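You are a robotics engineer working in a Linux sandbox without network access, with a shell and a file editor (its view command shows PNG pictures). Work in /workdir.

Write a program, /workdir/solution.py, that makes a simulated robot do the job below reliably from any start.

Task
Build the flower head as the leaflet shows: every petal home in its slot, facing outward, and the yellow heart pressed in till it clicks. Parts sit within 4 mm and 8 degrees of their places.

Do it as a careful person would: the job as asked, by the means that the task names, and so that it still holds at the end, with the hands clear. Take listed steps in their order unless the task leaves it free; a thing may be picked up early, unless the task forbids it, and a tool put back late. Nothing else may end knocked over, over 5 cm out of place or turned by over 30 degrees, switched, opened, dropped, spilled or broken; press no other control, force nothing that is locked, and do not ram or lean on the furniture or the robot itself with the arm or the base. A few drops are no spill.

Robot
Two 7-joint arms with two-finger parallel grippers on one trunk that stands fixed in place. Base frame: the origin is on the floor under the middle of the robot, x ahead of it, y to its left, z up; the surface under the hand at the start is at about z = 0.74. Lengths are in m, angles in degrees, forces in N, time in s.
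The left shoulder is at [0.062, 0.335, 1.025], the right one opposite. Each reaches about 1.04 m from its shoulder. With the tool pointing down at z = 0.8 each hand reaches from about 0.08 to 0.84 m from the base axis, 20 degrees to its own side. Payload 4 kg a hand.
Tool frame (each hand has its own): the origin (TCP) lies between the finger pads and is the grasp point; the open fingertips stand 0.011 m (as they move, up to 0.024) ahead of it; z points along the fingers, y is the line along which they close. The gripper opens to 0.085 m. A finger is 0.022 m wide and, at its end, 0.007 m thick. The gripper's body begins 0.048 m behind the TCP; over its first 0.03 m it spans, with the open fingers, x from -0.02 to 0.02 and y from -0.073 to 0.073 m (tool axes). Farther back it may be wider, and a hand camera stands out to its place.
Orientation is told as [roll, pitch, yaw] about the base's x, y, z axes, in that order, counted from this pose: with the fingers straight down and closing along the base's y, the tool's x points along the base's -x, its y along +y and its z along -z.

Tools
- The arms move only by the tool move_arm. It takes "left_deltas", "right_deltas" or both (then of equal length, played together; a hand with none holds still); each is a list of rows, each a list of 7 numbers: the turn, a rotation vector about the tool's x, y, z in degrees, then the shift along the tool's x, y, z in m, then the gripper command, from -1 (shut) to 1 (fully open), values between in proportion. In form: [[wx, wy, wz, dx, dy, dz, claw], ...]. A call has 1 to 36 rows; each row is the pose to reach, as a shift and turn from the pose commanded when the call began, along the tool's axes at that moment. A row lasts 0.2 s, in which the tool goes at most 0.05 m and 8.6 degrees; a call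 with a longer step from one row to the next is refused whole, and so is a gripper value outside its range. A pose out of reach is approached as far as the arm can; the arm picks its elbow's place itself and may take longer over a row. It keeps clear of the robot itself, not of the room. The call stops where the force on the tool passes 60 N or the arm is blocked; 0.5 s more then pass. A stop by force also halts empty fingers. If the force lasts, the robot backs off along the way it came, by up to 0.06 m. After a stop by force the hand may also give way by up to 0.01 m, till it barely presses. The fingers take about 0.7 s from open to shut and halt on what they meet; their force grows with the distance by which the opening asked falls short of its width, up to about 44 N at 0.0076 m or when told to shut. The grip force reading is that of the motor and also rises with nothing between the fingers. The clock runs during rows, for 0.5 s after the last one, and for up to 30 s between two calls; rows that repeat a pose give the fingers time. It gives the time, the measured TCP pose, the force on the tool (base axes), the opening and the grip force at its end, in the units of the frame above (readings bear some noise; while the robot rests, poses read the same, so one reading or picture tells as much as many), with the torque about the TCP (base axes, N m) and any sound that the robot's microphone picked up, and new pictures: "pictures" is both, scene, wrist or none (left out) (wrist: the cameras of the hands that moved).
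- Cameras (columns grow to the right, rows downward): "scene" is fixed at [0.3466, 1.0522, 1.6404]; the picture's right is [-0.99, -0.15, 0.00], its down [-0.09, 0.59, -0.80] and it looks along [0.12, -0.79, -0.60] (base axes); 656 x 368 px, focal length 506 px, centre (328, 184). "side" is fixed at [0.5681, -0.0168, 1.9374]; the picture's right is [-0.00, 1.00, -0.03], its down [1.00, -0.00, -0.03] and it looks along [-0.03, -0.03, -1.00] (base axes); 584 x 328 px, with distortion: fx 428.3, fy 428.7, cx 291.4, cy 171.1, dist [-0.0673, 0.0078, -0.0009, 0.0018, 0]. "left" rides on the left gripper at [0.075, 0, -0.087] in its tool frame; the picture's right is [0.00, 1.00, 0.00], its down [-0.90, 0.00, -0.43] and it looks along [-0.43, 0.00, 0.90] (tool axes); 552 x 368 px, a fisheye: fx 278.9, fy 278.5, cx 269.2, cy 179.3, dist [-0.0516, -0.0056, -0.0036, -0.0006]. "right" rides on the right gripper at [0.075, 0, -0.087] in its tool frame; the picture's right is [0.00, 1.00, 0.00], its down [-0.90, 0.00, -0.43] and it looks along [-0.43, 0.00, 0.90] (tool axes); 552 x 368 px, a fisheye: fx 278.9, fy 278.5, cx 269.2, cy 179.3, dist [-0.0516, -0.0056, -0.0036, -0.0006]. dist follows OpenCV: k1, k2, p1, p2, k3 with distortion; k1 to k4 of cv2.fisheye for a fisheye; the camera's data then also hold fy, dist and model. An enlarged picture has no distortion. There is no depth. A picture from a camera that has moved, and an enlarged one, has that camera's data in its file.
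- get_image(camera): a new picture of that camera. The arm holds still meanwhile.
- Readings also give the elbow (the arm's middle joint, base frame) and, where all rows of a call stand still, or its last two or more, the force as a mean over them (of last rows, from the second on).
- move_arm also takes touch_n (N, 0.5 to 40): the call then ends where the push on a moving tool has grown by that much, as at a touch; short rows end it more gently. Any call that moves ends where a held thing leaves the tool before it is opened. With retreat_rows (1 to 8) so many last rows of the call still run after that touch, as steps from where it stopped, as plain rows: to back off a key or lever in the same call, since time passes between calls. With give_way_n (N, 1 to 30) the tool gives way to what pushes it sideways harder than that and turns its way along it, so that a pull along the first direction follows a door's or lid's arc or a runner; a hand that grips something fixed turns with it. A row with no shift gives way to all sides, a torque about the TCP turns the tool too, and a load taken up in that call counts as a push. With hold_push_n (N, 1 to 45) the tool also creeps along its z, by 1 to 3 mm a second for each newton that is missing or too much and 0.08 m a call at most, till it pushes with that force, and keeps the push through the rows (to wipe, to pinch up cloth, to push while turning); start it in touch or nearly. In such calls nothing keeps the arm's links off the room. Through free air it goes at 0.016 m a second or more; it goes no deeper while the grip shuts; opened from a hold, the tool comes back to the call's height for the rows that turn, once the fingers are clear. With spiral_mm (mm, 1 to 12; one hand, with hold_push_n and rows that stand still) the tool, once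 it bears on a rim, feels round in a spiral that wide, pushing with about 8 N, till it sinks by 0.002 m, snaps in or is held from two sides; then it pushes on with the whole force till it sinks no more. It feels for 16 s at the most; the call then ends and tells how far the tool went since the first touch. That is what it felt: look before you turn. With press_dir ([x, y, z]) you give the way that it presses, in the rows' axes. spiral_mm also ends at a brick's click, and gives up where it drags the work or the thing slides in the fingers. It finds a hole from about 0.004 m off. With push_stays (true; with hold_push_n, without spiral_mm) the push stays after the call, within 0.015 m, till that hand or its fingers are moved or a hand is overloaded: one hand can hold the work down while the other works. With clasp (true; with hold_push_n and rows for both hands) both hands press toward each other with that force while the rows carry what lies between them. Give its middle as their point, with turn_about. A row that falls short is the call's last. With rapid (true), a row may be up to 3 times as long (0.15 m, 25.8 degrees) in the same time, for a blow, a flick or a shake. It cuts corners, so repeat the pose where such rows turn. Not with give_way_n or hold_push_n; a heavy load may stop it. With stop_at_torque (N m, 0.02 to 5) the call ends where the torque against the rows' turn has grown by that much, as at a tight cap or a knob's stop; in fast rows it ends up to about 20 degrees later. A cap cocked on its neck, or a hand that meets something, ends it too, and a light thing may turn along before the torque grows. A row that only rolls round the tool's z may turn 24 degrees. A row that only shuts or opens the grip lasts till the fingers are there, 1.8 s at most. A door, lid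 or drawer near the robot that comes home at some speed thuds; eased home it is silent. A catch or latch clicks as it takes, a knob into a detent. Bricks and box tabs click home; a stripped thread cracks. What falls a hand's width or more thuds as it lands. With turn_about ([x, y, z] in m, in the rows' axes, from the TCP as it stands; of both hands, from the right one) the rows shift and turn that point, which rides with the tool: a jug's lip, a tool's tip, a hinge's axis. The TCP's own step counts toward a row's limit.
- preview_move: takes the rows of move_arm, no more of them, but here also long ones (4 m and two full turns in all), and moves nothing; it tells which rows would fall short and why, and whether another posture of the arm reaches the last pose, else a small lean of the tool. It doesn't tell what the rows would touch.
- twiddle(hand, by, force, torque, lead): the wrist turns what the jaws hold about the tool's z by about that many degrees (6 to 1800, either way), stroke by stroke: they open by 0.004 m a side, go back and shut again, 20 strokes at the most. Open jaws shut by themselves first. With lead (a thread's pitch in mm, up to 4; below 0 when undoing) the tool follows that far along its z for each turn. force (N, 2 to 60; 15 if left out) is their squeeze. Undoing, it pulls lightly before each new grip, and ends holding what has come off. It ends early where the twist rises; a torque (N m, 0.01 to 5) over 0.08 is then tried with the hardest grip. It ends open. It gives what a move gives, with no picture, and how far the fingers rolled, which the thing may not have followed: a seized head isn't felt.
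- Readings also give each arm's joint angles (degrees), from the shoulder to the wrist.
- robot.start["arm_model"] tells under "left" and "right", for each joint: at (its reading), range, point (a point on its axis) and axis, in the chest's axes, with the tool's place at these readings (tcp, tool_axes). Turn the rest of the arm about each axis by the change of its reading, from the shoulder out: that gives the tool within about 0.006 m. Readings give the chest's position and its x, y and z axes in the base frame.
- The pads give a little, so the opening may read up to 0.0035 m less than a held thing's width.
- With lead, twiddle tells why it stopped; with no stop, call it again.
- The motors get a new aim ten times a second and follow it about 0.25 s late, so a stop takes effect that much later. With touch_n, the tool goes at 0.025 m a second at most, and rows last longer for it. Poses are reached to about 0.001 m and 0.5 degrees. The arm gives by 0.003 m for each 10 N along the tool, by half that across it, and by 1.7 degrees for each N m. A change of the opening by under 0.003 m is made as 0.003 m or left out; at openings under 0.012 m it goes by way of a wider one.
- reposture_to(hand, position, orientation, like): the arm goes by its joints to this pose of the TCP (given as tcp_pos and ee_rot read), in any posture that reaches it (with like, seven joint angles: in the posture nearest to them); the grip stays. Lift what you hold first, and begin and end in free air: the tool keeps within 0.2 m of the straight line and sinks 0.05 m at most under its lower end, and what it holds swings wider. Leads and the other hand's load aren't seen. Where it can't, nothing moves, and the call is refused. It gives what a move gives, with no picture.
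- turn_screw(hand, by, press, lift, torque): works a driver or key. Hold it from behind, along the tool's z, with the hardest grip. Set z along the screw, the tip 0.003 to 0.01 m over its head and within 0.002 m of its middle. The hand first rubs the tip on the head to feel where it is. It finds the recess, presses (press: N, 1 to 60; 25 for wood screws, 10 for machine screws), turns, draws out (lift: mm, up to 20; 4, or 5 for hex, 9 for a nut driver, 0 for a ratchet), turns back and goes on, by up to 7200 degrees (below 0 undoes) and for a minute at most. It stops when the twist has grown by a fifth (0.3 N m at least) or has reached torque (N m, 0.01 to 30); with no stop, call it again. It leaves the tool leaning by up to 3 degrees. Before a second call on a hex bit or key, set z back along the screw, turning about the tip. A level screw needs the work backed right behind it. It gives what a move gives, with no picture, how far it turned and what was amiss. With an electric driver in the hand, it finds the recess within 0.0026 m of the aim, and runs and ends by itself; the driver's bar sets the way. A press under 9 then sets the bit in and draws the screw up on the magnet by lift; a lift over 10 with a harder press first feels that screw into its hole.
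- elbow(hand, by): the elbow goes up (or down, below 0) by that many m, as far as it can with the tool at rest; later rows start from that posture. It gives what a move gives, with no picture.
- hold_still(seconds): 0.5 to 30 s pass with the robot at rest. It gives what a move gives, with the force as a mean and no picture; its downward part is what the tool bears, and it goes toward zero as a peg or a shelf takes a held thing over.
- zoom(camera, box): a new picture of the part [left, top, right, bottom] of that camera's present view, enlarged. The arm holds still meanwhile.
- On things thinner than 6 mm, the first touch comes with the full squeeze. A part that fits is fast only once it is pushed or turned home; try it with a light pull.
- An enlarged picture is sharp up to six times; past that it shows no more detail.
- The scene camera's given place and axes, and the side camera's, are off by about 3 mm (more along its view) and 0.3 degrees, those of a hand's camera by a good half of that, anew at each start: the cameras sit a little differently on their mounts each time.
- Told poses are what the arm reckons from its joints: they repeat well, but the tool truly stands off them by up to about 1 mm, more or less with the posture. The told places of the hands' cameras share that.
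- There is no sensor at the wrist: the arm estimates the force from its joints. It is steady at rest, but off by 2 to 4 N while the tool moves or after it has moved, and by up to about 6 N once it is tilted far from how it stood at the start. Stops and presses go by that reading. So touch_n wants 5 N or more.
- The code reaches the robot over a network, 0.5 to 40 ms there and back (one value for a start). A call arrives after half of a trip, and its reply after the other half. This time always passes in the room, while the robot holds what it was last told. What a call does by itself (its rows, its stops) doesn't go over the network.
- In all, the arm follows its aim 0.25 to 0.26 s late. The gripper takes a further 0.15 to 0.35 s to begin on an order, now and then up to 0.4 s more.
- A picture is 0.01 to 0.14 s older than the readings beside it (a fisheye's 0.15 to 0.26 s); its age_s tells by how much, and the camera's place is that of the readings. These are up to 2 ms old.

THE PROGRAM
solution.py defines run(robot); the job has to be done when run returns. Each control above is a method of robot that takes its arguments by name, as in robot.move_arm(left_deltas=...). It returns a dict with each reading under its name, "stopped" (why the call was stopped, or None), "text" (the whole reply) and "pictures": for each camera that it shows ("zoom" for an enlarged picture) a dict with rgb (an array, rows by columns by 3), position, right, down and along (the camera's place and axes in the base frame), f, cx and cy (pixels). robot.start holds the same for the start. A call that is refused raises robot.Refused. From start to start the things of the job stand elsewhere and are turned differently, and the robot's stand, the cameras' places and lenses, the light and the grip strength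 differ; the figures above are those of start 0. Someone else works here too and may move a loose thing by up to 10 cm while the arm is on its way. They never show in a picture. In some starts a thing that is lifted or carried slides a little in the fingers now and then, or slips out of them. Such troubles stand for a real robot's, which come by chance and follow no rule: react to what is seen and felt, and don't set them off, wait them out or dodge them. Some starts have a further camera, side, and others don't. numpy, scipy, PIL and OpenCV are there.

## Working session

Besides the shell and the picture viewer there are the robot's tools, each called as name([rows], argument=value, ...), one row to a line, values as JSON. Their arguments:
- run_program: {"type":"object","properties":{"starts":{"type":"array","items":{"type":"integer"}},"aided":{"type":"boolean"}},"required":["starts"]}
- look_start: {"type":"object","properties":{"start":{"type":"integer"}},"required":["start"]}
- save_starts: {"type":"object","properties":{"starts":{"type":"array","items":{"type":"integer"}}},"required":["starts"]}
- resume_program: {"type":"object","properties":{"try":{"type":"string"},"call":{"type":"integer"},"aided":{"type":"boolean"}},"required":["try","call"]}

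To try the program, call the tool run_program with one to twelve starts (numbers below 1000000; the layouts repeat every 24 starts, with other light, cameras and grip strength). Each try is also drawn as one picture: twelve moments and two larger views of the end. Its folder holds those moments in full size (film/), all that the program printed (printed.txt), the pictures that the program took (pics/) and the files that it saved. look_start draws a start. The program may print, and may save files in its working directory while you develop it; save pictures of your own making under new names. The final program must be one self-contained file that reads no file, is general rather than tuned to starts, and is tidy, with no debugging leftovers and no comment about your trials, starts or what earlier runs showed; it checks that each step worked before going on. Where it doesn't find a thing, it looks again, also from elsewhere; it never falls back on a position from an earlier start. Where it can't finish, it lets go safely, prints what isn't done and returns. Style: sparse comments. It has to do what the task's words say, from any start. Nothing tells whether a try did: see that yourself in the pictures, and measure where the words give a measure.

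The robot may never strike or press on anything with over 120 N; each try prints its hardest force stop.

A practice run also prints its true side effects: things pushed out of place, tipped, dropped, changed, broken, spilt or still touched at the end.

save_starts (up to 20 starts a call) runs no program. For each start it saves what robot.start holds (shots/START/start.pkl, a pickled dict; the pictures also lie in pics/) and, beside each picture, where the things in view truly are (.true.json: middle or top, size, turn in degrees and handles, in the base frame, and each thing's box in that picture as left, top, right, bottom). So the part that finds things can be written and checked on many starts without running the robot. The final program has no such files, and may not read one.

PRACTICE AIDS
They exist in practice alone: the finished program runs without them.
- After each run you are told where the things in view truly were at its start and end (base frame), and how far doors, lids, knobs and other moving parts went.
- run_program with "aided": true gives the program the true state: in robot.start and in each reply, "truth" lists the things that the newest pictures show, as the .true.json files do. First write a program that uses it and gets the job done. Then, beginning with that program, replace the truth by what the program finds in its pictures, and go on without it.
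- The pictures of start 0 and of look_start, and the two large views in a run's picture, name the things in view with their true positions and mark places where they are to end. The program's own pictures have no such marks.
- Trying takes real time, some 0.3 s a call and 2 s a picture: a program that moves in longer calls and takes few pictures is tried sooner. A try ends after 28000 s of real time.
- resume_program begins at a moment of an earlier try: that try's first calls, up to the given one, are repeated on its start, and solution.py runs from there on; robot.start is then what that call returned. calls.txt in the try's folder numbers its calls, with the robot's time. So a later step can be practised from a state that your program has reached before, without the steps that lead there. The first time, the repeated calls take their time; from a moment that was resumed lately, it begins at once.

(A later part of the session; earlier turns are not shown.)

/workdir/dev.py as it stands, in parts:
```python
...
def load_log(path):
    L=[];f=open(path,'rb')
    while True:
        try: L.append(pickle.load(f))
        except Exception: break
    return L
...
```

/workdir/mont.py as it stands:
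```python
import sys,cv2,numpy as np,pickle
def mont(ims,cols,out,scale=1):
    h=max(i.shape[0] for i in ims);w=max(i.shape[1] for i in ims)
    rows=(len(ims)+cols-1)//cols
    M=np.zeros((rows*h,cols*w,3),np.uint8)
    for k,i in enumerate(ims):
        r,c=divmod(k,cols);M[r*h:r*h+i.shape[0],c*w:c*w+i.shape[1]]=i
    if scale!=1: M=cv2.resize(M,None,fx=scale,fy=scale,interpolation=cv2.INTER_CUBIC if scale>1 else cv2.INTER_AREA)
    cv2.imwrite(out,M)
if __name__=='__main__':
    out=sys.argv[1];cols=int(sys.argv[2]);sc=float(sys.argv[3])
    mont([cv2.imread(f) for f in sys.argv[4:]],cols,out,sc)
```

```bash
cd /workdir && cat src/d_arms.py src/f_rig.py src/g_job.py
```

```text
# ---------------------------------------------------------------- arms

UPPER_ARM, FOREARM, HAND = 0.4208, 0.3143, 0.3095
JOINT_LOW = np.array([-175, -126, -175, 2, -175, -117, -175.0])
JOINT_HIGH = np.array([175, 126, 175, 145, 175, 117, 175.0])
DOWN = turn("y", 180)
CAMERA = shift(0.075, 0, -0.087) @ turn("YZ", -25.42, 90)
OPEN, FINGERTIP = 0.085, 0.0235
HAND_BALLS = np.array([[0, 0, -0.015, 0.05], [0, 0, -0.07, 0.075], [0.08, 0, -0.1, 0.03],
                       [0.012, 0, -0.15, 0.07], [0, 0, -0.21, 0.05], [0, 0, -0.26, 0.05]])
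POSTS = np.array([[x, y, z, 0.05] for x, y, top in ((0.06, 0.33, 1), (0.06, -0.33, 1), (-0.03, 0, 2))
                  for z in np.arange(0.72, top, 0.05)])


def zyz(axes):
    return np.degrees(np.c_[np.arctan2(axes[:, 1, 2], axes[:, 0, 2]),
                            np.arccos(np.clip(axes[:, 2, 2], -1, 1)),
                            np.arctan2(axes[:, 2, 1], -axes[:, 2, 0])])


def ball_gap(a, b):
    return (norm(a[:, None, :3] - b[:, :3], axis=2) - a[:, 3:] - b[:, 3]).min()


class Arm:
    """Kinematics and present state of one arm."""

    def __init__(self, name, start):
        self.name, self.side = name, 1 if name == "left" else -1
        self.shoulder = np.array([0.06, 0.33 * self.side, 1.025])
        self.signs = np.array([-self.side, 1, self.side, 1, self.side, 1, self.side])
        self.lens, self.mount = start["pictures"][name], np.eye(4)
        self.read(start)
        self.aim, self.opening = self.tool, OPEN
        self.held = self.grip = None

    def read(self, reply):
        position, angles, self.width, force, joints = (reply[f"{self.name}_{key}"] for key in (
            "tcp_pos", "ee_rot", "grip_width", "ft_force", "joint angles"))
        self.tool = shift(*position) @ turn("xyz", *angles) @ DOWN
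        self.force, self.joints = np.array(force), np.array(joints)

    def forward(self, joints):
        """The tool's pose, and balls (x, y, z, radius) round the links and the hand."""
        angles = joints * self.signs
        upper = turn("ZYZ", *angles[:3])
        fore = upper @ turn("y", angles[3])
        tool = fore @ turn("ZYZ", *angles[4:6], angles[6] + 180)
        elbow = self.shoulder + UPPER_ARM * upper[:3, 2]
        wrist = elbow + FOREARM * fore[:3, 2]
        tool[:3, 3] = wrist + HAND * tool[:3, 2]
        links = np.r_[np.linspace(self.shoulder, elbow, 8)[3:-1], np.linspace(elbow, wrist, 7)]
        return tool, np.r_[np.c_[links, np.full(len(links), 0.058)],
                           np.c_[apply(tool, HAND_BALLS[:, :3]), HAND_BALLS[:, 3]]]

    def postures(self, tool):
        """Joint angles all round the elbow's circle, each with a cost; None out of reach."""
        wrist = tool[:3, 3] - HAND * tool[:3, 2]
        span = norm(wrist - self.shoulder)
        if not 0.26 < span < UPPER_ARM + FOREARM - 0.012:
            return None
        axis = (wrist - self.shoulder) / span
        along = (span ** 2 + UPPER_ARM ** 2 - FOREARM ** 2) / (2 * span)
        up = unit(UP - axis * axis[2])
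        swivel = np.radians(np.arange(-70, 71, 7))[:, None]
        upper = along * axis + np.sqrt(UPPER_ARM ** 2 - along ** 2) * (
            np.cos(swivel) * up + np.sin(swivel) * np.cross(up, axis))
        upper, fore = upper / UPPER_ARM, (span * axis - upper) / FOREARM
        hinge = unit(np.cross(upper, fore))
        first = zyz(np.stack([np.cross(hinge, upper), hinge, upper], 2))
        last = zyz(np.stack([np.cross(hinge, fore), hinge, fore], 1) @ tool[:3, :3] * [-1, -1, 1])
        bend = np.degrees(np.arccos((upper * fore).sum(1)))
        joints = np.concatenate([np.c_[shoulder, bend, last]
                                 for shoulder in (first, first * [1, -1, 1] + [180, 0, 180])])
        joints = (joints * self.signs + 180) % 360 - 180
        margin = np.minimum(joints - JOINT_LOW, JOINT_HIGH - joints)
        cost = ((np.maximum(0, 22 - margin) ** 2).sum(1) / 150 + np.tile(swivel[:, 0], 2) ** 2 / 2
                + np.maximum(0, 18 - np.abs(joints[:, [1, 5]])).sum(1) / 12
                + (np.abs(joints[:, [0, 2, 4]] / 130) ** 4).sum(1) + 0.3 * (joints[:, 1] < 0)
                + np.maximum(0, span - 0.7) * 40)
        return joints, np.where(margin.min(1) < 6, np.inf, cost)

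    def nearest(self, tool, joints):
        """The posture for that pose that lies nearest to those joint angles."""
        options = self.postures(tool)
        if options is None or options[1].min() == np.inf:
            return None
        return options[0][np.argmin(options[1] + np.abs(options[0] - joints).max(1) / 10)]

    def body(self, joints):
        """Balls round the arm and what it holds."""
        tool, balls = self.forward(joints)
        if self.held is None:
            return balls
        return np.r_[balls, [[*apply(tool @ inv(self.grip.settled), self.held.shape.middle), 0.055]]]

    def reach(self, *tools):
        """Cost and joint angles of the posture at the first pose that serves all the poses."""
        options = [self.postures(tool) for tool in tools]
        if any(option is None for option in options):
            return np.inf, None
        joints = options[0][0]
        costs = np.max([np.where(np.abs(q - joints).max(1) < 60, c, np.inf) for q, c in options], 0)
        best = np.argmin(costs + np.abs(joints - self.joints)[:, :6].max(1) / 300)
        if any(ball_gap(self.forward(q[best])[1], POSTS) < 0.03 for q, _ in options):
            return np.inf, None
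        return costs[best], joints[best]


def gaps(tool, opening, cloud, offsets=np.zeros((1, 3)), enough=0.008):
    """The room between gripper and points, for each shift of the tool along its own axes."""
    centres, halves, axes = gripper_boxes(opening)
    low, high = offsets.min(0), offsets.max(0)
    local = (cloud - tool[:3, 3]) @ tool[:3, :3]
    local = local[((local > low - [0.06, 0.095, 0.36] - enough)
                   & (local < high + [0.105, 0.095, 0.025] + enough)).all(1)]
    room = np.full(len(offsets), enough)
    for centre, half, frame in zip(centres, halves, axes) if len(local) else ():
        points, shifts = (local - centre) @ frame, offsets @ frame
        points = points[((points > shifts.min(0) - half - enough)
                         & (points < shifts.max(0) + half + enough)).all(1)]
        if len(points):
            outside = np.maximum.reduce([np.abs(points[:, k] - shifts[:, k:k + 1]) - half[k]
                                         for k in range(3)])
            room = np.minimum(room, outside.min(1))
    return room


def swept_gaps(tool, opening, cloud, offsets, way):
    """The least room along a way of further shifts."""
    return np.min([gaps(tool, opening, cloud, offsets + step) for step in way], 0)


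def floor_gaps(world, tool, opening, offsets):
    corners = box_points(opening, 2).reshape(-1, 3)
    points = apply(tool, corners + offsets[:, None])
    return (points[..., 2] - world.floor(points)).min(1)


def tightness(room, least=1 * MM):
    return np.where(room < least, np.inf, (np.maximum(0, least + 3.5 * MM - room) / (2.5 * MM)) ** 2)


def tilt(tool):
    return np.degrees(np.arccos(np.clip(-tool[2, 2], -1, 1)))


def raised(tool, height):
    return moved(tool, height * UP)


def backed(tool, distance):
    return tool @ shift(z=-distance)


def facing(target, bearing, elevation, distance, off_axis, spin=0):
    """The tool pose whose camera sees the target from there, off_axis degrees toward its fingers."""
    line = shift(*target) @ turn("ZYZ", bearing, 90 - elevation, spin) @ shift(z=distance)
    return line @ turn("y", -off_axis) @ DOWN @ turn("z", 180) @ shift(*-CAMERA[:3, 3])


# ---------------------------------------------------------------- moving and looking

TRAVEL_LEVELS = (0.93, 1.0, 1.06, 1.12)


class Setback(Exception):
    """A step didn't go as planned, so the table has to be looked at anew."""


def upright(x, y, z, lean=0, bearing=0):
    """A tool pose with the camera on the far side and the fingers leaning forward."""
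    return shift(x, y, z) @ turn("ZYZ", bearing, -lean, 180) @ DOWN


def at_least(tool, level):
    return raised(tool, max(0, level - tool[2, 3]))


class Rig:
    """The robot's moves and pictures, with the state of its arms kept up to date."""

    def __init__(self, robot):
        self.robot, self.world = robot, World()
        self.arms = [Arm(name, robot.start) for name in ("left", "right")]
        self.reply = robot.start

    def partner(self, arm):
        return self.arms[arm is self.arms[0]]

    def read(self, arm, reply, aim):
        self.reply = reply
        for each in self.arms:
            each.read(reply)
        arm.aim = arm.tool if reply["stopped"] else aim
        if arm.held and arm.opening == 0 and arm.width < 4 * MM:
            arm.held = None
            raise Setback("a part slipped out of the fingers")
        return reply["stopped"]

    def move(self, arm, *goals, step=0.04, rest=0, **options):
        """Goes straight from goal to goal; tells why it was stopped, if it was."""
        poses = []
        for start, goal in zip((arm.aim, *goals), goals):
            delta = difference(start, goal)
            count = int(max(norm(delta[:3]) / step, np.degrees(norm(delta[3:])) / 7) + 1)
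            poses += [moved(start, *np.split(delta * (n + 1) / count, 2)) for n in range(count)]
        poses += poses[-1:] * rest
        for first in range(0, len(poses), 24):
            chunk = poses[first:first + 24]
            deltas = [difference(np.eye(4), inv(arm.aim) @ pose) for pose in chunk]
            rows = [[*np.degrees(d[3:]).tolist(), *d[:3].tolist(), 2 * arm.opening / OPEN - 1]
                    for d in deltas]
            reply = self.robot.move_arm(**{f"{arm.name}_deltas": rows}, **options)
            if self.read(arm, reply, chunk[-1]):
                return reply["stopped"]
        return None

    def glide(self, arm, *goals, **options):
        """A move through free air, which has to arrive."""
        stopped = self.move(arm, *goals, **options)
        distance, angle = apart(arm.tool, goals[-1])
        if stopped or distance > 6 * MM or angle > 4:
            raise Setback(f"the {arm.name} hand didn't arrive: {stopped or 'out of reach'}")

    def fingers(self, arm, opening):
        arm.opening = float(opening)
        self.move(arm, arm.aim)

    def look(self, arm, points=None):
        """A picture from that hand's camera, enlarged round the points if any are given."""
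        if points is None:
            picture = self.robot.get_image(camera=arm.name)["pictures"][arm.name]
        else:
            axes = dict(zip(("right", "down", "along", "position"), (arm.tool @ CAMERA)[:3].T))
            lens = View({**arm.lens, **axes}, arm.mount)
            pixels, limits = lens.project(points), np.array(lens.size[::-1])
            size = np.clip(np.ptp(pixels, axis=0).max() + 24, 92, limits.min())
            corner = np.clip((pixels.min(0) + pixels.max(0) - size) / 2, 0, limits - size)
            box = np.r_[corner, corner + size].tolist()
            picture = self.robot.zoom(camera=arm.name, box=box)["pictures"]["zoom"]
        partner = self.partner(arm)
        links = partner.forward(partner.joints)[1][:-len(HAND_BALLS), :3]
        return View(picture, arm.mount, [(a.tool, round(a.width, 3)) for a in self.arms], links)

    def obstacles(self):
        clouds = [self.world.fixed_cloud(), *(thing.cloud for thing in self.world.things)]
        return cKDTree(thin(np.concatenate(clouds), 0.008))

    def routes(self, arm, goal, then):
        """Lists of poses with postures: straight up, across by the joints, to above the goal."""
        for detour, level in product((False, True), TRAVEL_LEVELS):
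            up, over = at_least(arm.aim, level), at_least(goal, level)
            if arm.postures(up) is None:
                up = arm.aim
            if arm.reach(over, goal, *then)[1] is None:
                over = goal
            first = arm.joints if up is arm.aim else arm.nearest(up, arm.joints)
            route = [(up, first), (over, arm.reach(over, goal, *then)[1])]
            for n, (pose, joints) in enumerate(route[:] if detour else (), 1):
                home = moved(pose, np.array([0.4, 0.27 * arm.side, level + 0.03]) - pose[:3, 3])
                route.insert(n, (home, None if joints is None else arm.nearest(home, joints)))
            if all(joints is not None for _, joints in route):
                yield route

    def travel(self, arm, goal, *then, patient=True):
        """Brings the tool to the goal in a posture that also suits the poses after it."""
        partner, obstacles = self.partner(arm), self.obstacles()
        for attempt in range(1 + patient):
            if attempt:
                self.park(partner)
            avoid = partner.body(partner.joints)
            for route in self.routes(arm, goal, then):
                postures = np.array([joints for _, joints in route])
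                way = [arm.body(q) for a, b in zip(postures, postures[1:])
                       for q in np.linspace(a, b, int(np.abs(b - a).max() / 4) + 2)]
                work = [arm.body(arm.nearest(pose, postures[-1])) for pose in (goal, *then)]
                way, work = np.concatenate(way), np.concatenate(work)
                if ball_gap(np.r_[way, work], avoid) < 0.025:
                    if patient and not attempt:
                        break
                elif ((obstacles.query(way[:, :3])[0] - way[:, 3]).min() > 0.012
                      and self.follow(arm, route)):
                    return self.glide(arm, goal, rest=1)
        raise Setback(f"no way for the {arm.name} hand")

    def follow(self, arm, route):
        if route[0][0] is not arm.aim and apart(route[0][0], arm.aim)[0] > 5 * MM:
            self.glide(arm, route[0][0])
        for pose, joints in route[1:]:
            angles = Rotation.from_matrix((pose @ DOWN)[:3, :3]).as_euler("xyz", degrees=True)
            try:
                reply = self.robot.reposture_to(hand=arm.name, position=pose[:3, 3].tolist(),
                                                orientation=angles.tolist(), like=joints.tolist())
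            except self.robot.Refused:
                return False
            if self.read(arm, reply, pose):
                raise Setback(f"the {arm.name} hand was stopped: {reply['stopped']}")
        return True

    def park(self, arm):
        place = upright(0.25, 0.56 * arm.side, 1.08, 0, 40 * arm.side)
        if apart(arm.aim, place)[0] > 0.01:
            self.travel(arm, place, patient=False)


# ---------------------------------------------------------------- the job

OUTLOOKS = ((0.34, 0.08, 1.05, 12), (0.47, 0.10, 1.06, 38), (0.58, 0.30, 1.07, 32),
            (0.50, 0.46, 1.06, 28), (0.32, 0.44, 1.04, 10), (0.30, 0.27, 1.04, 8))


class Job(Rig):
    def __init__(self, robot):
        super().__init__(robot)
        self.surveys = 0

    def survey_views(self):
        """Pictures from over the whole table, from a little elsewhere each time."""
        views, n = [], self.surveys
        self.surveys += 1
        for arm in self.arms:
            self.park(self.partner(arm))
            if not arm.held and arm.opening != OPEN:
                arm.opening = OPEN
            for x, y, z, lean in OUTLOOKS:
                pose = upright(x + 0.02 * np.sin(2 * n), (y + 0.04 * np.sin(3 * n)) * arm.side, z,
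                               lean, 20 * np.sin(1.3 * n))
                self.travel(arm, pose)
                views.append(self.look(arm))
        return views

    def calibrate(self, views):
        """Finds from the hub how each hand's camera sits on its mount."""
        world = self.world
        for arm in self.arms[::-1]:
            own = [v for v in views if v.mount is arm.mount and v.sees(world.hub.middle)]
            for spin in (75, 170, 265):
                with suppress(Setback):
                    self.travel(arm, facing(world.hub.middle, 165 * arm.side, 76, 0.27, 12,
                                            spin * arm.side))
                    own.append(self.look(arm, world.hub.cloud))
            world.fit_hub(own, mount=arm.mount)

    def survey(self):
        world, views = self.world, self.survey_views()
        world.board, world.leaflet = find_board(views), None
        world.leaflet = find_leaflet(views, world.board)
        world.hide_leaflet(views)
        world.find_hub(views)
        self.calibrate(views)
        world.find_parts(views)
        self.views = views


def run(robot):
    job = Job(robot)
    job.survey()
    return job
```

```bash
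cd /workdir && cat src/e_plans.py; cat dev.py
```

```text
# ---------------------------------------------------------------- planning

HOVER, LOOK_BACK, CARRY_Z = 0.08, 0.055, 0.885
EASY_COST, GOOD_COST = 4, 7
APPROACH = [np.array([0, 0, -back]) for back in (0, 0.008, 0.018, 0.03, 0.045)]
HOLDS = {  # middle, turn about the part's z, width, half sizes of the face, depth of the grip, cost
    "block": ((0, 0, 10), 0, 12.8, (2, 9), 0, 0), "head": ((0, 0, 32), 0, 39, (0, 10), 6, 0),
    "tang": ((0, 0, -6), 90, 5.5, (4, 8), 0, 3), "rims": ((21, 0, 55), 0, 60, (3, 3), 8, 2)}
SKEWS = (((0, 0),), ((4, 0), (-4, 0), (8, 0), (-8, 0)),  # roll and twist of the tool, in tiers
         ((15, 0), (-15, 0), (28, 0), (-28, 0), (0, 20), (0, -20)))
RELEASES = ((0, 0), (-15, 0), (-30, 0), (20, 0), (-45, 0), (40, 0), (60, 0),  # pitch and roll
            (15, 45), (15, -45), (25, 80), (25, -80))


@dataclass(eq=False)
class Grip:
    """A direction from which to take a part, with the shifts of the tool that suit it."""
    hold: str
    lean: float
    skew: float
    taken: np.ndarray  # the tool in the part's frame before the fingers shut
    settled: np.ndarray  # and once they have squared the part up
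    offsets: np.ndarray
    costs: np.ndarray

    @property
    def width(self):
        return HOLDS[self.hold][2] * MM

    @property
    def release(self):
        return round(self.width + (0.0055 if self.hold == "block" else 0.007), 4)

    def fixed(self, settled):
        return replace(self, settled=settled, offsets=np.zeros((1, 3)), costs=np.zeros(1))


def grip_frame(hold, lean, spin, flip, roll, twist):
    middle, quarter, _, _, depth, _ = HOLDS[hold]
    return (turn("z", spin + quarter) @ shift(*np.multiply(middle, MM)) @ turn("y", -lean) @ DOWN
            @ turn("XZ", roll, twist + flip) @ shift(z=depth * MM - FINGERTIP))


@cache
def make_grip(kind, hold, lean, spin, flip, roll, twist):
    middle, quarter, width, (half_x, half_z), _, cost = HOLDS[hold]
    taken = grip_frame(hold, lean, spin, flip, roll, twist)
    settled = grip_frame(hold, lean, spin, flip, 0, 0)
    offsets = grid(np.arange(-8, 8.1, 2), [0], np.arange(-3, 7.6, 1.5)).reshape(-1, 3) * MM
    face = grid(np.linspace(-half_x, half_x, 3), [0], np.linspace(-half_z, half_z, 10))
    face = apply(turn("z", quarter), (face.reshape(-1, 3) + middle) * MM)
    cloud = SHAPES[kind].cloud
    x, y = cloud[:, 0] / MM, np.abs(cloud[:, 1]) / MM
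    blade = cloud[{"block": (x > 3.2) & (y > 5.5), "head": y < 0, "tang": x > 3.2,
                   "rims": y < 27}[hold]]
    local = apply(inv(settled), face) - offsets[:, None]
    inside = np.minimum(0.011 - np.abs(local[..., 0]), FINGERTIP - local[..., 2])
    cover = np.clip(inside / (2.5 * MM), 0, 1).mean(1)
    room = np.minimum(gaps(settled, width * MM, blade, offsets),
                      swept_gaps(taken, (width + 12) * MM, blade, offsets, APPROACH))
    skew = abs(roll) + abs(twist)
    costs = (cost + skew / 6 + 0.5 * tightness(room, 0) + 6 * np.maximum(0, 0.62 - cover)
             + np.abs(offsets[:, 0]) * 20 * (1 + 5 * (hold in ("head", "rims"))))
    good = np.isfinite(costs) & (cover > (0.8 if hold == "rims" else 0.28))
    return Grip(hold, lean, skew, taken, settled, offsets[good], costs[good])


@dataclass
class Taking:
    arm: Arm
    part: Thing
    grip: Grip
    opening: float
    costs: np.ndarray  # for each of the grip's offsets
    way_in: list  # shifts along the base's axes, from the hover down to the place to look from
    way_out: list
    direct: bool = True

    @property
    def cost(self):
        return self.costs.min()

    @property
    def offset(self):
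        return shift(*self.grip.offsets[self.costs.argmin()])

    @property
    def tool(self):
        return self.part.pose @ self.grip.taken @ self.offset


def cheapest(*takings):
    return min((t for t in takings if t and t.cost < np.inf), key=lambda t: t.cost, default=None)


class Planner:
    """Chooses hand, grip and destination in a given world."""

    def __init__(self, world, arms, failures=(), bold=False):
        self.world, self.arms, self.failures, self.bold = world, arms, failures, bold
        self.fixed = world.fixed_cloud()
        self.flower = np.concatenate([t.cloud for t in (world.hub, *world.seated.values())])
        self.spots = {}

    def cloud(self, without):
        loose = [] if self.bold else [t.cloud for t in self.world.loose if t is not without]
        return np.concatenate([self.fixed, self.flower, *loose])

    def later(self, part):
        """The planner for the time when only one seat is left for that part."""
        world = copy(self.world)
        world.loose = [t for t in world.loose if t.kind > part.kind]
        world.seated = {(kind, index): Thing(kind, world.seat_pose(kind, index), True)
                        for kind in range(part.kind + 1) for index in range(RINGS[kind][0])}
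        del world.seated[part.kind, (self.world.free_seats(part.kind) or [0])[0]]
        return Planner(world, self.arms)

    def grips(self, part, direct, skews):
        erect = part.kind == HEART and abs(part.pose[2, 2]) > 0.9
        holds = ["head" if part.kind == HEART else "block"]
        if not (direct or part.sunk or part.kind == HEART):
            holds += ["tang"] + ["rims"] * (part.kind == SMALL)
        leans = range(-10, 51, 10) if direct else range(-180, 180, 15)
        spins = range(0, 360, 30) if erect else [0]
        flips = [0] if direct or erect else [0, 180]
        for *key, skew in product(holds, leans, spins, flips, skews):
            if tilt(part.pose @ grip_frame(*key, *skew)) < 66:
                grip = make_grip(part.kind, *key, *skew)
                if len(grip.offsets):
                    yield grip

    def takings(self, part, grips):
        cloud = self.cloud(part)
        cloud = cloud[norm(cloud - part.middle, axis=1) < 0.55]
        neighbours = [t.cloud for t in self.world.loose
                      if t is not part and norm(t.middle - part.middle) < 0.2]
        trees = cKDTree(self.flower), cKDTree(np.concatenate([np.zeros((1, 3)), *neighbours]))
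        body = (part.cloud[part.shape.cloud[:, 2] > 0] if part.sunk else part.cloud)[::2]
        for grip in grips:
            tool = part.pose @ grip.taken
            back, free = -tool[:3, 2], UP * (0.022 if part.sunk else 0.008)
            for detour in (0, 0.06, 0.12):
                corner = back * max(LOOK_BACK, detour)
                way_in = [corner + UP * max(0, CARRY_Z - tool[2, 3] - corner[2]), corner,
                          back * LOOK_BACK]
                corner = free + back * detour
                way_out = [free, corner, corner + UP * max(0.02, CARRY_Z - tool[2, 3] - corner[2])]
                costs = {arm: arm.reach(moved(tool, way_in[0]), tool, moved(tool, way_out[2]))[0]
                         for arm in self.arms}
                if min(costs.values()) == np.inf:
                    break
                inward, outward = (np.linspace(way[:-1], way[1:], 6).reshape(-1, 3)
                                   for way in (np.array(way_in), np.array(way_out)))
                if (gaps(tool, 0.06, cloud, inward @ tool[:3, :3]).min() < 0.006
                        or gaps(tool, grip.width, cloud, outward @ tool[:3, :3]).min() < 0.002):
                    continue
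                caught, covered = (tree.query(body + outward[:, None], distance_upper_bound=0.002)
                                   [0].min() < np.inf for tree in trees)
                if not caught:
                    opening, fit_costs = self.opening(grip, tool, cloud)
                    for arm, cost in costs.items():
                        cost += 2.5 * covered + self.setbacks(arm, part, grip)
                        if np.isfinite(cost + fit_costs.min()):
                            yield Taking(arm, part, grip, opening, fit_costs + cost, way_in, way_out)
                    break

    def setbacks(self, arm, part, grip):
        return sum(1 + (failed.arm is arm) + (failed.grip is grip)
                   for failed in self.failures if failed.grip.hold == grip.hold
                   and norm(failed.part.middle - part.middle) < 0.03)

    def opening(self, grip, tool, cloud):
        """The opening with which to come in, and the cost for each of the grip's offsets."""
        shut = np.minimum(floor_gaps(self.world, tool, grip.width, grip.offsets),
                          gaps(tool, grip.width, cloud, grip.offsets))
        choices = []
        for spare, cost in [(0.024, 0)] if grip.skew > 10 else ((0.016, 0), (0.008, 0.7)):
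            width = grip.width + spare
            room = np.minimum.reduce([shut, swept_gaps(tool, width, cloud, grip.offsets, APPROACH),
                                      floor_gaps(self.world, tool, width, grip.offsets)])
            choices.append((width, tightness(room) + grip.costs + cost + (tilt(tool) / 55) ** 2))
        return min(choices, key=lambda choice: choice[1].min())

    def placing_costs(self, arm, grip, pose, cloud, least=1 * MM):
        """The cost of lowering the part to that pose, letting go and backing off."""
        tool = pose @ grip.settled
        cost, _ = arm.reach(raised(tool, HOVER), tool, raised(backed(tool, 0.03), 0.05))
        if cost == np.inf or tilt(tool) > 66:
            return np.full(len(grip.offsets), np.inf)
        rises = np.outer((0.012, 0.03, 0.055, HOVER), tool[2, :3])
        room = np.minimum.reduce([
            swept_gaps(tool, grip.width, cloud, grip.offsets, rises),
            swept_gaps(tool, grip.release, cloud, grip.offsets, APPROACH[:4]),
            floor_gaps(self.world, tool, grip.release, grip.offsets)])
        return cost + tightness(room, least) + (tilt(tool) / 35) ** 2

    def best_seat(self, arm, part, grip, costs, least=1 * MM):
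        """Costs over the offsets, and the index and spin, of the seat that suits the grip best."""
        cloud, best = self.cloud(part), (np.full(len(costs), np.inf), None, None)
        cloud = cloud[(norm(cloud - self.world.hub.middle, axis=1) < 0.5) & (cloud[:, 2] > 0.8)]
        spins = range(0, 360, 24) if part.kind == HEART else [0]
        options = []
        for index, spin in product(self.world.free_seats(part.kind), spins):
            pose = self.world.seat_pose(part.kind, index) @ turn("z", spin)
            options.append((arm.reach(pose @ grip.settled)[0], index, spin, pose))
        for cost, index, spin, pose in sorted(options, key=lambda option: option[0])[:4]:
            if cost < np.inf:
                total = costs + self.placing_costs(arm, grip, pose, cloud, least)
                if total.min() < best[0].min():
                    best = total, index, spin
        return best

    def direct_plan(self, part, tiers=3):
        def bound(taking):
            return taking.cost + (taking.grip.lean / 35) ** 2

        best = None
        for skews in SKEWS[:min(tiers, 3 - part.sunk)]:
            for taking in sorted(self.takings(part, self.grips(part, True, skews)), key=bound):
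                if best and bound(taking) > best.cost - 0.2:
                    break
                taking.costs = self.best_seat(taking.arm, part, taking.grip, taking.costs)[0]
                best = cheapest(best, taking)
            if best and best.cost < EASY_COST:
                break
        return best

    def free_spots(self, part):
        """Places on the board where the part can lie, best those from which it can be seated."""
        if part in self.spots:
            return self.spots[part]
        world, shape = self.world, part.shape
        rest = shift(z=BOARD_Z) @ resting(part.kind, turn("y", LYING_PITCH[part.kind]))
        body = thin(apply(rest, shape.cloud) * [1, 1, 0], 0.008)
        handle = apply(rest, [[0, 0, 0.03 if part.kind == HEART else 0.008]]) * [1, 1, 0]
        others = [t.cloud for t in world.loose if t is not part]
        flat = cKDTree(thin(np.concatenate([self.fixed, *others]) * [1, 1, 0], 3 * MM))
        places = apply(world.board, grid(*(np.arange(0.03 - half, half - 0.02, 0.015)
                                           for half in BOARD_HALF), [0]).reshape(-1, 3))[:, :2]
        places = places[norm(places - world.hub.pose[:2, 3], axis=1) > 0.165]
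        options = np.c_[np.repeat(places, 12, 0), np.tile(np.arange(12) * 30, len(places))]
        room = flat.query(placed(options, handle))[0][:, 0] - 0.014
        options, room = options[room > 0.006], room[room > 0.006]
        room = np.minimum(room, flat.query(placed(options, body))[0].min(1))
        wrists = placed(options, np.array([[0.16, 0, 0]]))[:, 0]
        spans = np.min([norm((wrists - arm.shoulder)[:, :2], axis=1) for arm in self.arms], 0)
        from_hub = norm(placed(options, handle)[:, 0, :2] - world.hub.pose[:2, 3], axis=1)
        merit = (np.minimum(room, 0.016) * 120 - np.abs(spans - 0.42) * 5
                 - np.maximum(0, 0.2 - from_hub) * 30 + 3 * np.minimum(0, room - 0.003) / MM)
        later, found = self.later(part), []
        for _ in range(30):
            if sum(cost < 10 for cost, _ in found) >= 7 or not len(merit) or merit.max() < -8:
                break
            x, y, bearing = options[merit.argmax()]
            pose = shift(x, y) @ turn("z", bearing) @ rest
            plan = later.direct_plan(Thing(part.kind, pose), 1)
            found.append(((plan.cost if plan else 12) - merit.max() + 2, pose))
            merit[(norm(options[:, :2] - [x, y], axis=1) < 0.06)
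                  & (np.cos(np.radians(options[:, 2] - bearing)) > 0.6)] = -np.inf
        self.spots[part] = sorted(found, key=lambda spot: spot[0])[:12]
        return self.spots[part]

    def best_spot(self, arm, part, grip, costs):
        """Costs over the offsets, the pose to let go in and the pose in which it will lie."""
        cloud, best = self.cloud(part), (np.full(len(costs), np.inf), None, None)
        for (pitch, roll), (spot_cost, rest) in product(RELEASES, self.free_spots(part)):
            extra = spot_cost + abs(pitch) / 15 + abs(roll) / 20
            if costs.min() + extra >= best[0].min() or LYING_PITCH[part.kind] + pitch < 10:
                continue
            pivot = shift(*(part.shape.middle if pitch > 0 else (0, 0, -0.015)))
            pose = rest @ pivot @ turn("YZ", pitch, roll) @ inv(pivot)
            drop = BOARD_Z + MM - apply(pose, part.shape.cloud)[:, 2].min()
            floor = floor_gaps(self.world, pose @ grip.settled, grip.release, grip.offsets)
            pose = raised(pose, np.clip(4 * MM - floor[costs.argmin()], drop, drop + 0.015))
            total = costs + extra + self.placing_costs(arm, grip, pose, cloud)
            if total.min() < best[0].min():
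                best = total, pose, rest
        return best

    def staging_plan(self, part):
        best = None
        for skews in SKEWS[:3 - part.sunk]:
            takings = sorted(self.takings(part, self.grips(part, False, skews)),
                             key=lambda taking: taking.cost)
            for n, taking in enumerate(takings[:60]):
                if best and (n > 3 and best.cost < 10 or taking.cost > best.cost - 2):
                    break
                taking.costs = self.best_spot(taking.arm, part, taking.grip, taking.costs)[0]
                taking.direct = False
                best = cheapest(best, taking)
            if best and best.cost < 2 * GOOD_COST:
                break
        return best

    def clearing_plan(self):
        """Moves a later part away from where the flower's spread would shut it in."""
        for part in self.world.loose:
            reach = norm(part.cloud[:, :2] - self.world.hub.pose[:2, 3], axis=1).min()
            if part.kind > LARGE and not part.cleared and reach < 0.19:
                plan = self.later(part).direct_plan(part, 2)
                part.cleared = bool(plan) and plan.cost < GOOD_COST
                if not part.cleared and (plan := self.staging_plan(part)):
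                    return plan
        return None

    def next_plan(self, kind):
        if kind == LARGE and (plan := self.clearing_plan()):
            return plan
        parts = sorted((t for t in self.world.loose if t.kind == kind), key=lambda t: t.sunk)
        best = None
        for part in parts:
            best = cheapest(best, self.direct_plan(part))
            if best and best.cost < EASY_COST:
                break
        if best and best.cost < GOOD_COST:
            return best
        return cheapest(best, *map(self.staging_plan, parts))


import os
os.environ['OMP_NUM_THREADS']=os.environ['OPENBLAS_NUM_THREADS']='1'
import glob,pickle,time,sys,types
import numpy as np,cv2
from mont import mont
np.set_printoptions(precision=3,suppress=True,linewidth=170)
src=''.join(open(f).read() for f in sorted(glob.glob('/workdir/src/*.py')))
if open('/workdir/core.py').read()!=src:
    open(f'/workdir/core{os.getpid()}.tmp','w').write(src);os.replace(f'/workdir/core{os.getpid()}.tmp','/workdir/core.py')
from core import *
import core
DOWNP=turn('y',180)
def toolpose(r,h): return shift(*r[h+'_tcp_pos'])@turn('xyz',*r[h+'_ee_rot'])@DOWNP
CAM=shift(0.075,0,-0.087);CAM[:3,:3]=np.array([[0,1,0],[-0.9032,0,-0.4293],[-0.4293,0,0.9032]]).T
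def load_survey(path):
    S=pickle.load(open(path,'rb'));mounts={'left':np.eye(4),'right':np.eye(4)};V={}
    for n,r in S[1:]:
        h=n.split('_')[1];v=View(list(r['pictures'].values())[0],mounts[h]);v.grippers=[(v.told@inv(CAM),0.085)];V[n]=v
    return S[0][1],V,mounts
def overlay(v,things,scale=1,clear=True):
    im=cv2.resize(v.picture['rgb'][...,::-1],None,fx=scale,fy=scale,interpolation=cv2.INTER_CUBIC)
    for t in things:
        for e in t.shape.edges:
            u=(v.project(apply(t.pose,e[:2]))+.5)*scale-.5
            if np.abs(u).max()<3000: cv2.line(im,tuple(map(int,u[0]*16)),tuple(map(int,u[1]*16)),[(255,255,0),(255,0,0),(0,0,0),(255,0,255),(0,255,255),(0,255,255)][t.kind],1,cv2.LINE_AA,4)
    if clear:
        c,_=cv2.findContours(cv2.resize(v.clear,None,fx=scale,fy=scale),cv2.RETR_LIST,cv2.CHAIN_APPROX_NONE);cv2.drawContours(im,c,-1,(0,160,255),1)
    return im
def load_log(path):
    L=[];f=open(path,'rb')
    while True:
        try: L.append(pickle.load(f))
        except Exception: break
    return L
def unpack(r):
    if not isinstance(r,dict) or not r.get('pictures'): return r
    r=dict(r);r['pictures']={k:{**p,'rgb':cv2.imdecode(p['rgb'],1)} for k,p in r['pictures'].items()};return r
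class Diverged(BaseException): pass
class Replay:
    class Refused(Exception): pass
    def __init__(s,run,strict=True,stop=None):
        s.log=load_log(f'/workdir/runs/{run}/log.pkl');s.start=unpack(s.log[0][2]);s.n=0;s.last=s.start;s.stop=stop;s.strict=strict
    def __getattr__(s,name):
        def call(**kw):
            s.n+=1
            if s.n>=len(s.log) or s.n==s.stop: raise Diverged('end')
            n,k,r=s.log[s.n]
            if n!=name: raise Diverged(f'{s.n}: {name} instead of {n}')
            if isinstance(r,str): raise s.Refused(r)
            s.last=unpack(r);return s.last
        return call
class Fake:
    """kinematic stand-in without pictures"""
    class Refused(Exception): pass
    def __init__(s,start):
        s.start=start;s.state=dict(start);s.arms={h:Arm(h,start) for h in('left','right')};s.t=0;s.trace=[]
    def put(s,h,T,q):
        s.state=dict(s.state);s.state[h+'_tcp_pos']=T[:3,3].tolist();s.state[h+'_ee_rot']=Rotation.from_matrix((T@DOWN)[:3,:3]).as_euler('xyz',degrees=True).tolist();s.state[h+'_joint angles']=list(q);s.arms[h].read(s.state);return s.state
    def move_arm(s,**kw):
        h='left' if 'left_deltas' in kw else 'right';r=np.array(kw[h+'_deltas'][-1]);a=s.arms[h]
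        T=a.tool@moved(np.eye(4),r[3:6],np.radians(r[:3]));s.t+=0.5+0.2*len(kw[h+'_deltas']);s.trace.append(('move',h,T[:3,3]));return s.put(h,T,a.nearest(T,a.joints))
    def reposture_to(s,hand,position,orientation,like):
        d=np.abs(np.array(like)-s.arms[hand].joints).max();s.t+=1+d/40;s.trace.append(('repo',hand,np.array(position),np.round(like),round(d)));return s.put(hand,shift(*position)@turn('xyz',*orientation)@DOWN,like)
    def get_image(s,camera): return {'pictures':{camera:s.start['pictures'][camera]}}
    def zoom(s,camera,box): return {'pictures':{'zoom':s.start['pictures'][camera]}}
```

```bash
cd /workdir && cat t5.py t7.py t3.py t8.py; ls runs; ls runs/009* | head -40; ls v | head -50
```

```text
from dev import *
def sim(s,verbose=False):
    st,w=pickle.load(open(f'v/world{s}.pkl','rb'));arms=[Arm(h,st) for h in('left','right')];out=[];t0=time.time()
    for t in w.loose:
        if t.kind==HEART:
            x,y,z=t.pose[:3,2];t.pose=shift(*t.pose[:3,3])@turn('ZY',*np.degrees([np.arctan2(y,x),np.arccos(z)]))
    for step in range(40):
        if not w.loose: break
        kind=min(t.kind for t in w.loose);P=Planner(w,arms,[]);k=P.next_plan(kind)
        if not k:
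            t=[t for t in w.loose if t.kind==kind][0];out.append(f'STUCK{kind}{t.pose[:3,3]}');pickle.dump((st,w),open(f'v/stuck{s}.pkl','wb'));w.loose.remove(t);continue
        g=k.grip;t=k.part;d=f"{'LMSH'[t.kind]}{k.arm.name[0]}{g.lean}/{round(tilt(k.tool))}{'s%d'%g.skew*(g.skew>0)}{g.hold*(g.hold in('tang','rims'))}{'pre'*(t.kind>kind)}:{k.cost:.1f}"
        g=g.fixed(g.settled@k.offset)
        if k.direct:
            c,i,spin=P.best_seat(k.arm,t,g,g.costs);w.loose.remove(t);w.seated[kind,i]=Thing(kind,w.seat_pose(kind,i),True)
            if not t.sunk or k.cost>3: out.append(d)
        else:
            c,pose,rest=P.best_spot(k.arm,t,g,g.costs);out.append(f"[{d}@{round(apart(pose,rest)[1])}]");t.pose=rest;t.sunk=False;t.cleared=True
    print(s,round(time.time()-t0),' '.join(out),flush=True)
if __name__=='__main__':
  for s in map(int,sys.argv[1:]): sim(s)
from dev import *
from t3 import report
for s in map(int,sys.argv[1:]):
    R=Replay(f'009_start{s}');J=Job(R);t0=time.time();J.survey();w=J.world
    c=[t for t in R.start['truth'] if 'hub' in t['name']]
    print(s,'hub',w.hub.pose[:3,3],round(np.degrees(np.arctan2(*w.hub.pose[1::-1,0]))),c[0]['centre'],c[0]['yaw']+90,'leaf',w.leaflet is not None and w.leaflet[:2,3],round(time.time()-t0),'refused',sum(isinstance(l[2],str) for l in R.log))
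    truth={tuple(t['centre']):t for l in R.log if isinstance(l[2],dict) for t in l[2].get('truth',[])}
    report(w,list(truth.values()),J.views)
    pickle.dump((R.start,w),open(f'v/world{s}.pkl','wb'))
from dev import *
def truth_middle(t):
    c=np.concatenate([c for _,c in t.shape.cells]);return apply(t.pose,(c.min(0)+c.max(0))/2)
def report(w,truth,vs,verbose=False):
    for t in w.loose:
        near=[v for v in vs if v.sees(t.middle)]
        c=truth_middle(t);k=[x for x in truth if norm(np.array(x['centre'])-c)<0.02]
        sc=w.fit_part(t,near,w.others(t),(2,));e=Rotation.from_matrix(t.pose[:3,:3]).as_euler('ZYX',degrees=True)
        err=(c-k[0]['centre'])*1000 if k else None
        if verbose or sc<0.7 or (k and (norm(err)>3.5 or k[0]['name'][:4]!=NAMES[t.kind][:4])):
            print('  ',NAMES[t.kind][:5],int(t.sunk),len(near),round(sc,2),'pale',round(paleness(t,near),2),c,e.round(),(k[0]['name'][:5],err.round(1),k[0]['yaw'],k[0]['tilt']) if k else '')
    print('  counts',[sum(t.kind==k for t in w.loose) for k in range(4)],'clutter',len(w.clutter))
if __name__=='__main__':
  for s in range(3):
    st,V,mounts=load_survey(f'runs/008_start{s}/survey.pkl');vs=[v for n,v in V.items() if n[0]=='s']
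    w=World();w.board=find_board(vs);w.leaflet=find_leaflet(vs);w.hide_leaflet(vs);w.find_hub(vs)
    for h in mounts: print(w.fit_hub([v for n,v in V.items() if h in n and v.sees(w.hub.middle)],mount=mounts[h]),w.hub.pose[:3,3]*1000,difference(np.eye(4),mounts[h])*([1000]*3+[57.3]*3))
    w.find_parts(vs);report(w,st['truth'],vs)
    P=w.stand_places();d=np.array([t.pose[:3,3]-P[norm(P-t.pose[:3,3],axis=1).argmin()] for t in w.loose if t.sunk]);print('  stand off',np.median(d,0)*1000,d.std(0)*1000)
    pickle.dump((st,w),open(f'v/world{s}.pkl','wb'))
from dev import *
s=int(sys.argv[1]);R=Replay(f'009_start{s}');J=Job(R);vs=J.survey_views();st,w=pickle.load(open(f'v/world{s}.pkl','rb'))
mont([overlay(v,w.things) for v in vs],3,'v/a.png')
002_start0
003_start0
004_start0
005_start0
006_start0
007_start0
008_start0
008_start1
008_start2
009_start0
009_start1
009_start10
009_start11
009_start2
009_start3
009_start4
009_start5
009_start6
009_start7
009_start8
009_start9
runs/009_start0:
calls.txt
film
film.png
log.pkl
pics
printed.txt
solution.py

runs/009_start1:
calls.txt
film
film.png
log.pkl
pics
printed.txt
solution.py

runs/009_start10:
calls.txt
film
film.png
log.pkl
pics
printed.txt
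solution.py

runs/009_start11:
calls.txt
film
film.png
log.pkl
pics
printed.txt
solution.py

runs/009_start2:
calls.txt
film
film.png
a.png
b.png
cal0.pkl
cal1.pkl
cal2.pkl
fit_big.png
fit_med.png
fit_sm.png
o1.txt
o2.txt
stuck10.pkl
stuck3.pkl
stuck8.pkl
world0.pkl
world1.pkl
world10.pkl
world11.pkl
world2.pkl
world3.pkl
world4.pkl
world5.pkl
world6.pkl
world7.pkl
world8.pkl
world9.pkl
```

View /workdir/start0/pics/000_scene.png

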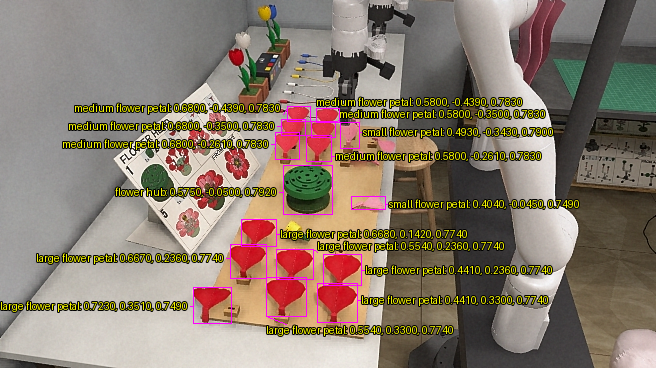

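```bash
cd /workdir && cat runs/007_start0/solution.py | tail -80; cat runs/007_start0/printed.txt | cut -c1-600 | head -60; ls runs/007_start0 runs/007_start0/pics
```

```text
import sys; sys.path.insert(0,'/workdir')
from lib0 import *
def run(robot):
    b=B(robot)
    P,R=np.array([0.5794,-0.2285,0.7654]),Rot.from_euler('ZYX',[-90,3,0],degrees=True).as_matrix()
    b.repo('left',[0.3,0.55,1.05],R0)
    Rt=R@R0;p=P+R@[0,0,0.010]+Rt@[0.006,0,-0.0235]
    b.repo('right',p+[0,0,0.15],Rt);b.go('right',p+[0,0,.06],Rt,g=-0.3);b.go('right',p,Rt,step=0.02);b.go('right',p,Rt,g=-1);b.go('right',p+[0,0,.15],Rt)
    P,R=np.array([0.45,0.06,0.749+0.0165]),Rot.from_euler('ZYX',[-90,30,0],degrees=True).as_matrix()
    Rt=R@R0;p=P+R@[0,0,0.010]+Rt@[0.006,0,-0.0235]
    b.repo('right',p+[0,0,0.2],Rt);b.go('right',p+[0,0,.03],Rt);b.go('right',p,Rt,step=0.005,touch_n=6);b.go('right',p,Rt,g=-0.3);b.go('right',p-Rt[:,2]*.05,Rt);b.go('right',p+[0,0,.2],Rt,g=1)
    b.repo('right',[0.3,-0.55,1.05],R0)
    t=[0.45,0.025,0.765]
    b.view('left',t,0,0.01,0.22,f'medl_top',0.13,zmin=0.85)
    for az in range(30,360,30): b.view('left',t,az,45 if az%60 else 55,0.26,f'medl_{az}',0.12,zmin=0.85)
    import builtins
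no view medl_120
no view medl_270
no view medl_300
no view medl_330
runs/007_start0:
calls.txt
film
film.png
medl_150.pkl
medl_150.png
medl_180.pkl
medl_180.png
medl_210.pkl
medl_210.png
medl_240.pkl
medl_240.png
medl_30.pkl
medl_30.png
medl_60.pkl
medl_60.png
medl_90.pkl
medl_90.png
medl_top.pkl
medl_top.png
pics
printed.txt
solution.py

runs/007_start0/pics:
000_left.json
000_left.png
000_right.json
000_right.png
000_scene.json
000_scene.png
000_side.json
000_side.png
023_zoom.json
023_zoom.png
029_zoom.json
029_zoom.png
035_zoom.json
035_zoom.png
041_zoom.json
041_zoom.png
047_zoom.json
047_zoom.png
053_zoom.json
053_zoom.png
059_zoom.json
059_zoom.png
065_zoom.json
065_zoom.png
```

```bash
cd /workdir && python3 -c "
from dev import *
L=load_log('runs/009_start0/log.pkl')
for n,k,r in L[:6]:
    print(n,{a:(b if a!='left_deltas' and a!='right_deltas' else len(b)) for a,b in k.items()})
r=L[3][2]
print({k:v for k,v in r.items() if k not in('pictures','truth')})
print(L[0][2].keys())
print({k:v for k,v in L[0][2]['pictures']['left'].items() if k!='rgb'})
print(L[0][2]['truth'][:3])
"; cat runs/009_start0/calls.txt | head -20
```

```text
start {}
reposture_to {'hand': 'right', 'position': [0.25, -0.56, 1.08], 'orientation': [0.0, -1.2722218725854067e-14, 140.0], 'like': [45.74483545405977, -17.966780163646206, 74.57028685428816, 101.77889732868033, 17.415165076565728, 83.46327815573807, -13.970154819943644]}
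move_arm {'right_deltas': 2}
reposture_to {'hand': 'left', 'position': [0.34, 0.08, 1.05], 'orientation': [0.0, 11.999999999999991, 180.0], 'like': [-18.80768192489944, 19.467996374719917, -88.64399386990087, 102.98608389198426, 31.966829435579285, 74.36011639312343, -77.26169054831865]}
move_arm {'left_deltas': 2}
get_image {'camera': 'left'}
{'stopped': None, 'text': 'time_s: 21.0\nleft_tcp_pos: [0.3402, 0.0799, 1.0501]\nleft_ee_rot: [-0.1, 11.9, -180.0]\nleft_ft_force: [-2.2, 1.7, -0.1]\nleft_torque: [-0.33, -0.23, 0.17]\nleft_grip_width: 0.0851\nleft_gripper_force: 0.1\nleft_joint angles: [-13.6, 18.6, -80.4, 101.2, 30.7, 72.8, -74.1]\nleft_elbow: [0.182, 0.371, 1.4259]\nright_tcp_pos: [0.2497, -0.5597, 1.0803]\nright_ee_rot: [0.0, 0.1, 140.2]\nright_ft_force: [-1.0, -1.9, 0.4]\nright_torque: [0.44, -0.29, 0.03]\nright_grip_width: 0.0851\nright_gripper_force: 0.1\nright_joint angles: [44.8, -22.3, 70.8, 103.3, 21.1, 84.6, -17.2]\nright_elbow: [-0.0419, -0.445, 1.416]\nchest position: [0.0001, -0.0001, 1.0247]\nchest axes: [[1.0, 0.0, 0.0], [0.0, 1.0, 0.0], [0.0, 0.0, 1.0]]', 'time_s': 21.0, 'left_tcp_pos': [0.3402, 0.0799, 1.0501], 'left_ee_rot': [-0.1, 11.9, -180.0], 'left_ft_force': [-2.2, 1.7, -0.1], 'left_torque': [-0.33, -0.23, 0.17], 'left_grip_width': 0.0851, 'left_gripper_force': 0.1, 'left_joint angles': [-13.6, 18.6, -80.4, 101.2, 30.7, 72.8, -74.1], 'left_elbow': [0.182, 0.371, 1.4259], 'right_tcp_pos': [0.2497, -0.5597, 1.0803], 'right_ee_rot': [0.0, 0.1, 140.2], 'right_ft_force': [-1.0, -1.9, 0.4], 'right_torque': [0.44, -0.29, 0.03], 'right_grip_width': 0.0851, 'right_gripper_force': 0.1, 'right_joint angles': [44.8, -22.3, 70.8, 103.3, 21.1, 84.6, -17.2], 'right_elbow': [-0.0419, -0.445, 1.416], 'chest position': [0.0001, -0.0001, 1.0247], 'chest axes':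 [[1.0, 0.0, 0.0], [0.0, 1.0, 0.0], [0.0, 0.0, 1.0]]}
dict_keys(['stopped', 'text', 'time_s', 'left_tcp_pos', 'left_ee_rot', 'left_ft_force', 'left_torque', 'left_grip_width', 'left_gripper_force', 'left_joint angles', 'left_elbow', 'right_tcp_pos', 'right_ee_rot', 'right_ft_force', 'right_torque', 'right_grip_width', 'right_gripper_force', 'right_joint angles', 'right_elbow', 'chest position', 'chest axes', 'truth', 'pictures', 'arm_model'])
{'position': array([0.38 , 0.063, 1.192]), 'right': array([0.001, 1.   , 0.001]), 'down': array([ 0.903, -0.001,  0.429]), 'along': array([ 0.429,  0.   , -0.903]), 'f': 278.9, 'cx': 269.2, 'cy': 179.3, 'fy': 278.5, 'dist': array([-0.052, -0.006, -0.004, -0.001]), 'model': 'fisheye', 'age_s': 0.209}
[{'name': 'flower hub', 'centre': [0.575, -0.05, 0.792], 'size': [0.134, 0.134, 0.087], 'yaw': -90.0, 'tilt': 0, 'foot_top_z': [0.749, 0.836]}, {'name': 'large flower petal', 'centre': [0.441, 0.33, 0.774], 'size': [0.084, 0.087, 0.054], 'yaw': -90.0, 'tilt': 3, 'foot_top_z': [0.745, 0.803]}, {'name': 'large flower petal', 'centre': [0.554, 0.33, 0.774], 'size': [0.084, 0.087, 0.054], 'yaw': -90.0, 'tilt': 3, 'foot_top_z': [0.745, 0.803]}]
1 8.6 s reposture_to
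2 9.6 s move_arm
3 21.0 s reposture_to
4 21.9 s move_arm
5 22.0 s get_image
6 24.3 s reposture_to
7 25.2 s move_arm
8 25.3 s get_image
9 28.9 s reposture_to
10 29.8 s move_arm
11 29.9 s get_image
12 32.5 s reposture_to
13 33.5 s move_arm
14 33.5 s get_image
15 40.3 s reposture_to
16 41.2 s move_arm
17 41.2 s get_image
18 43.7 s reposture_to
19 44.7 s move_arm
20 44.7 s get_image
```

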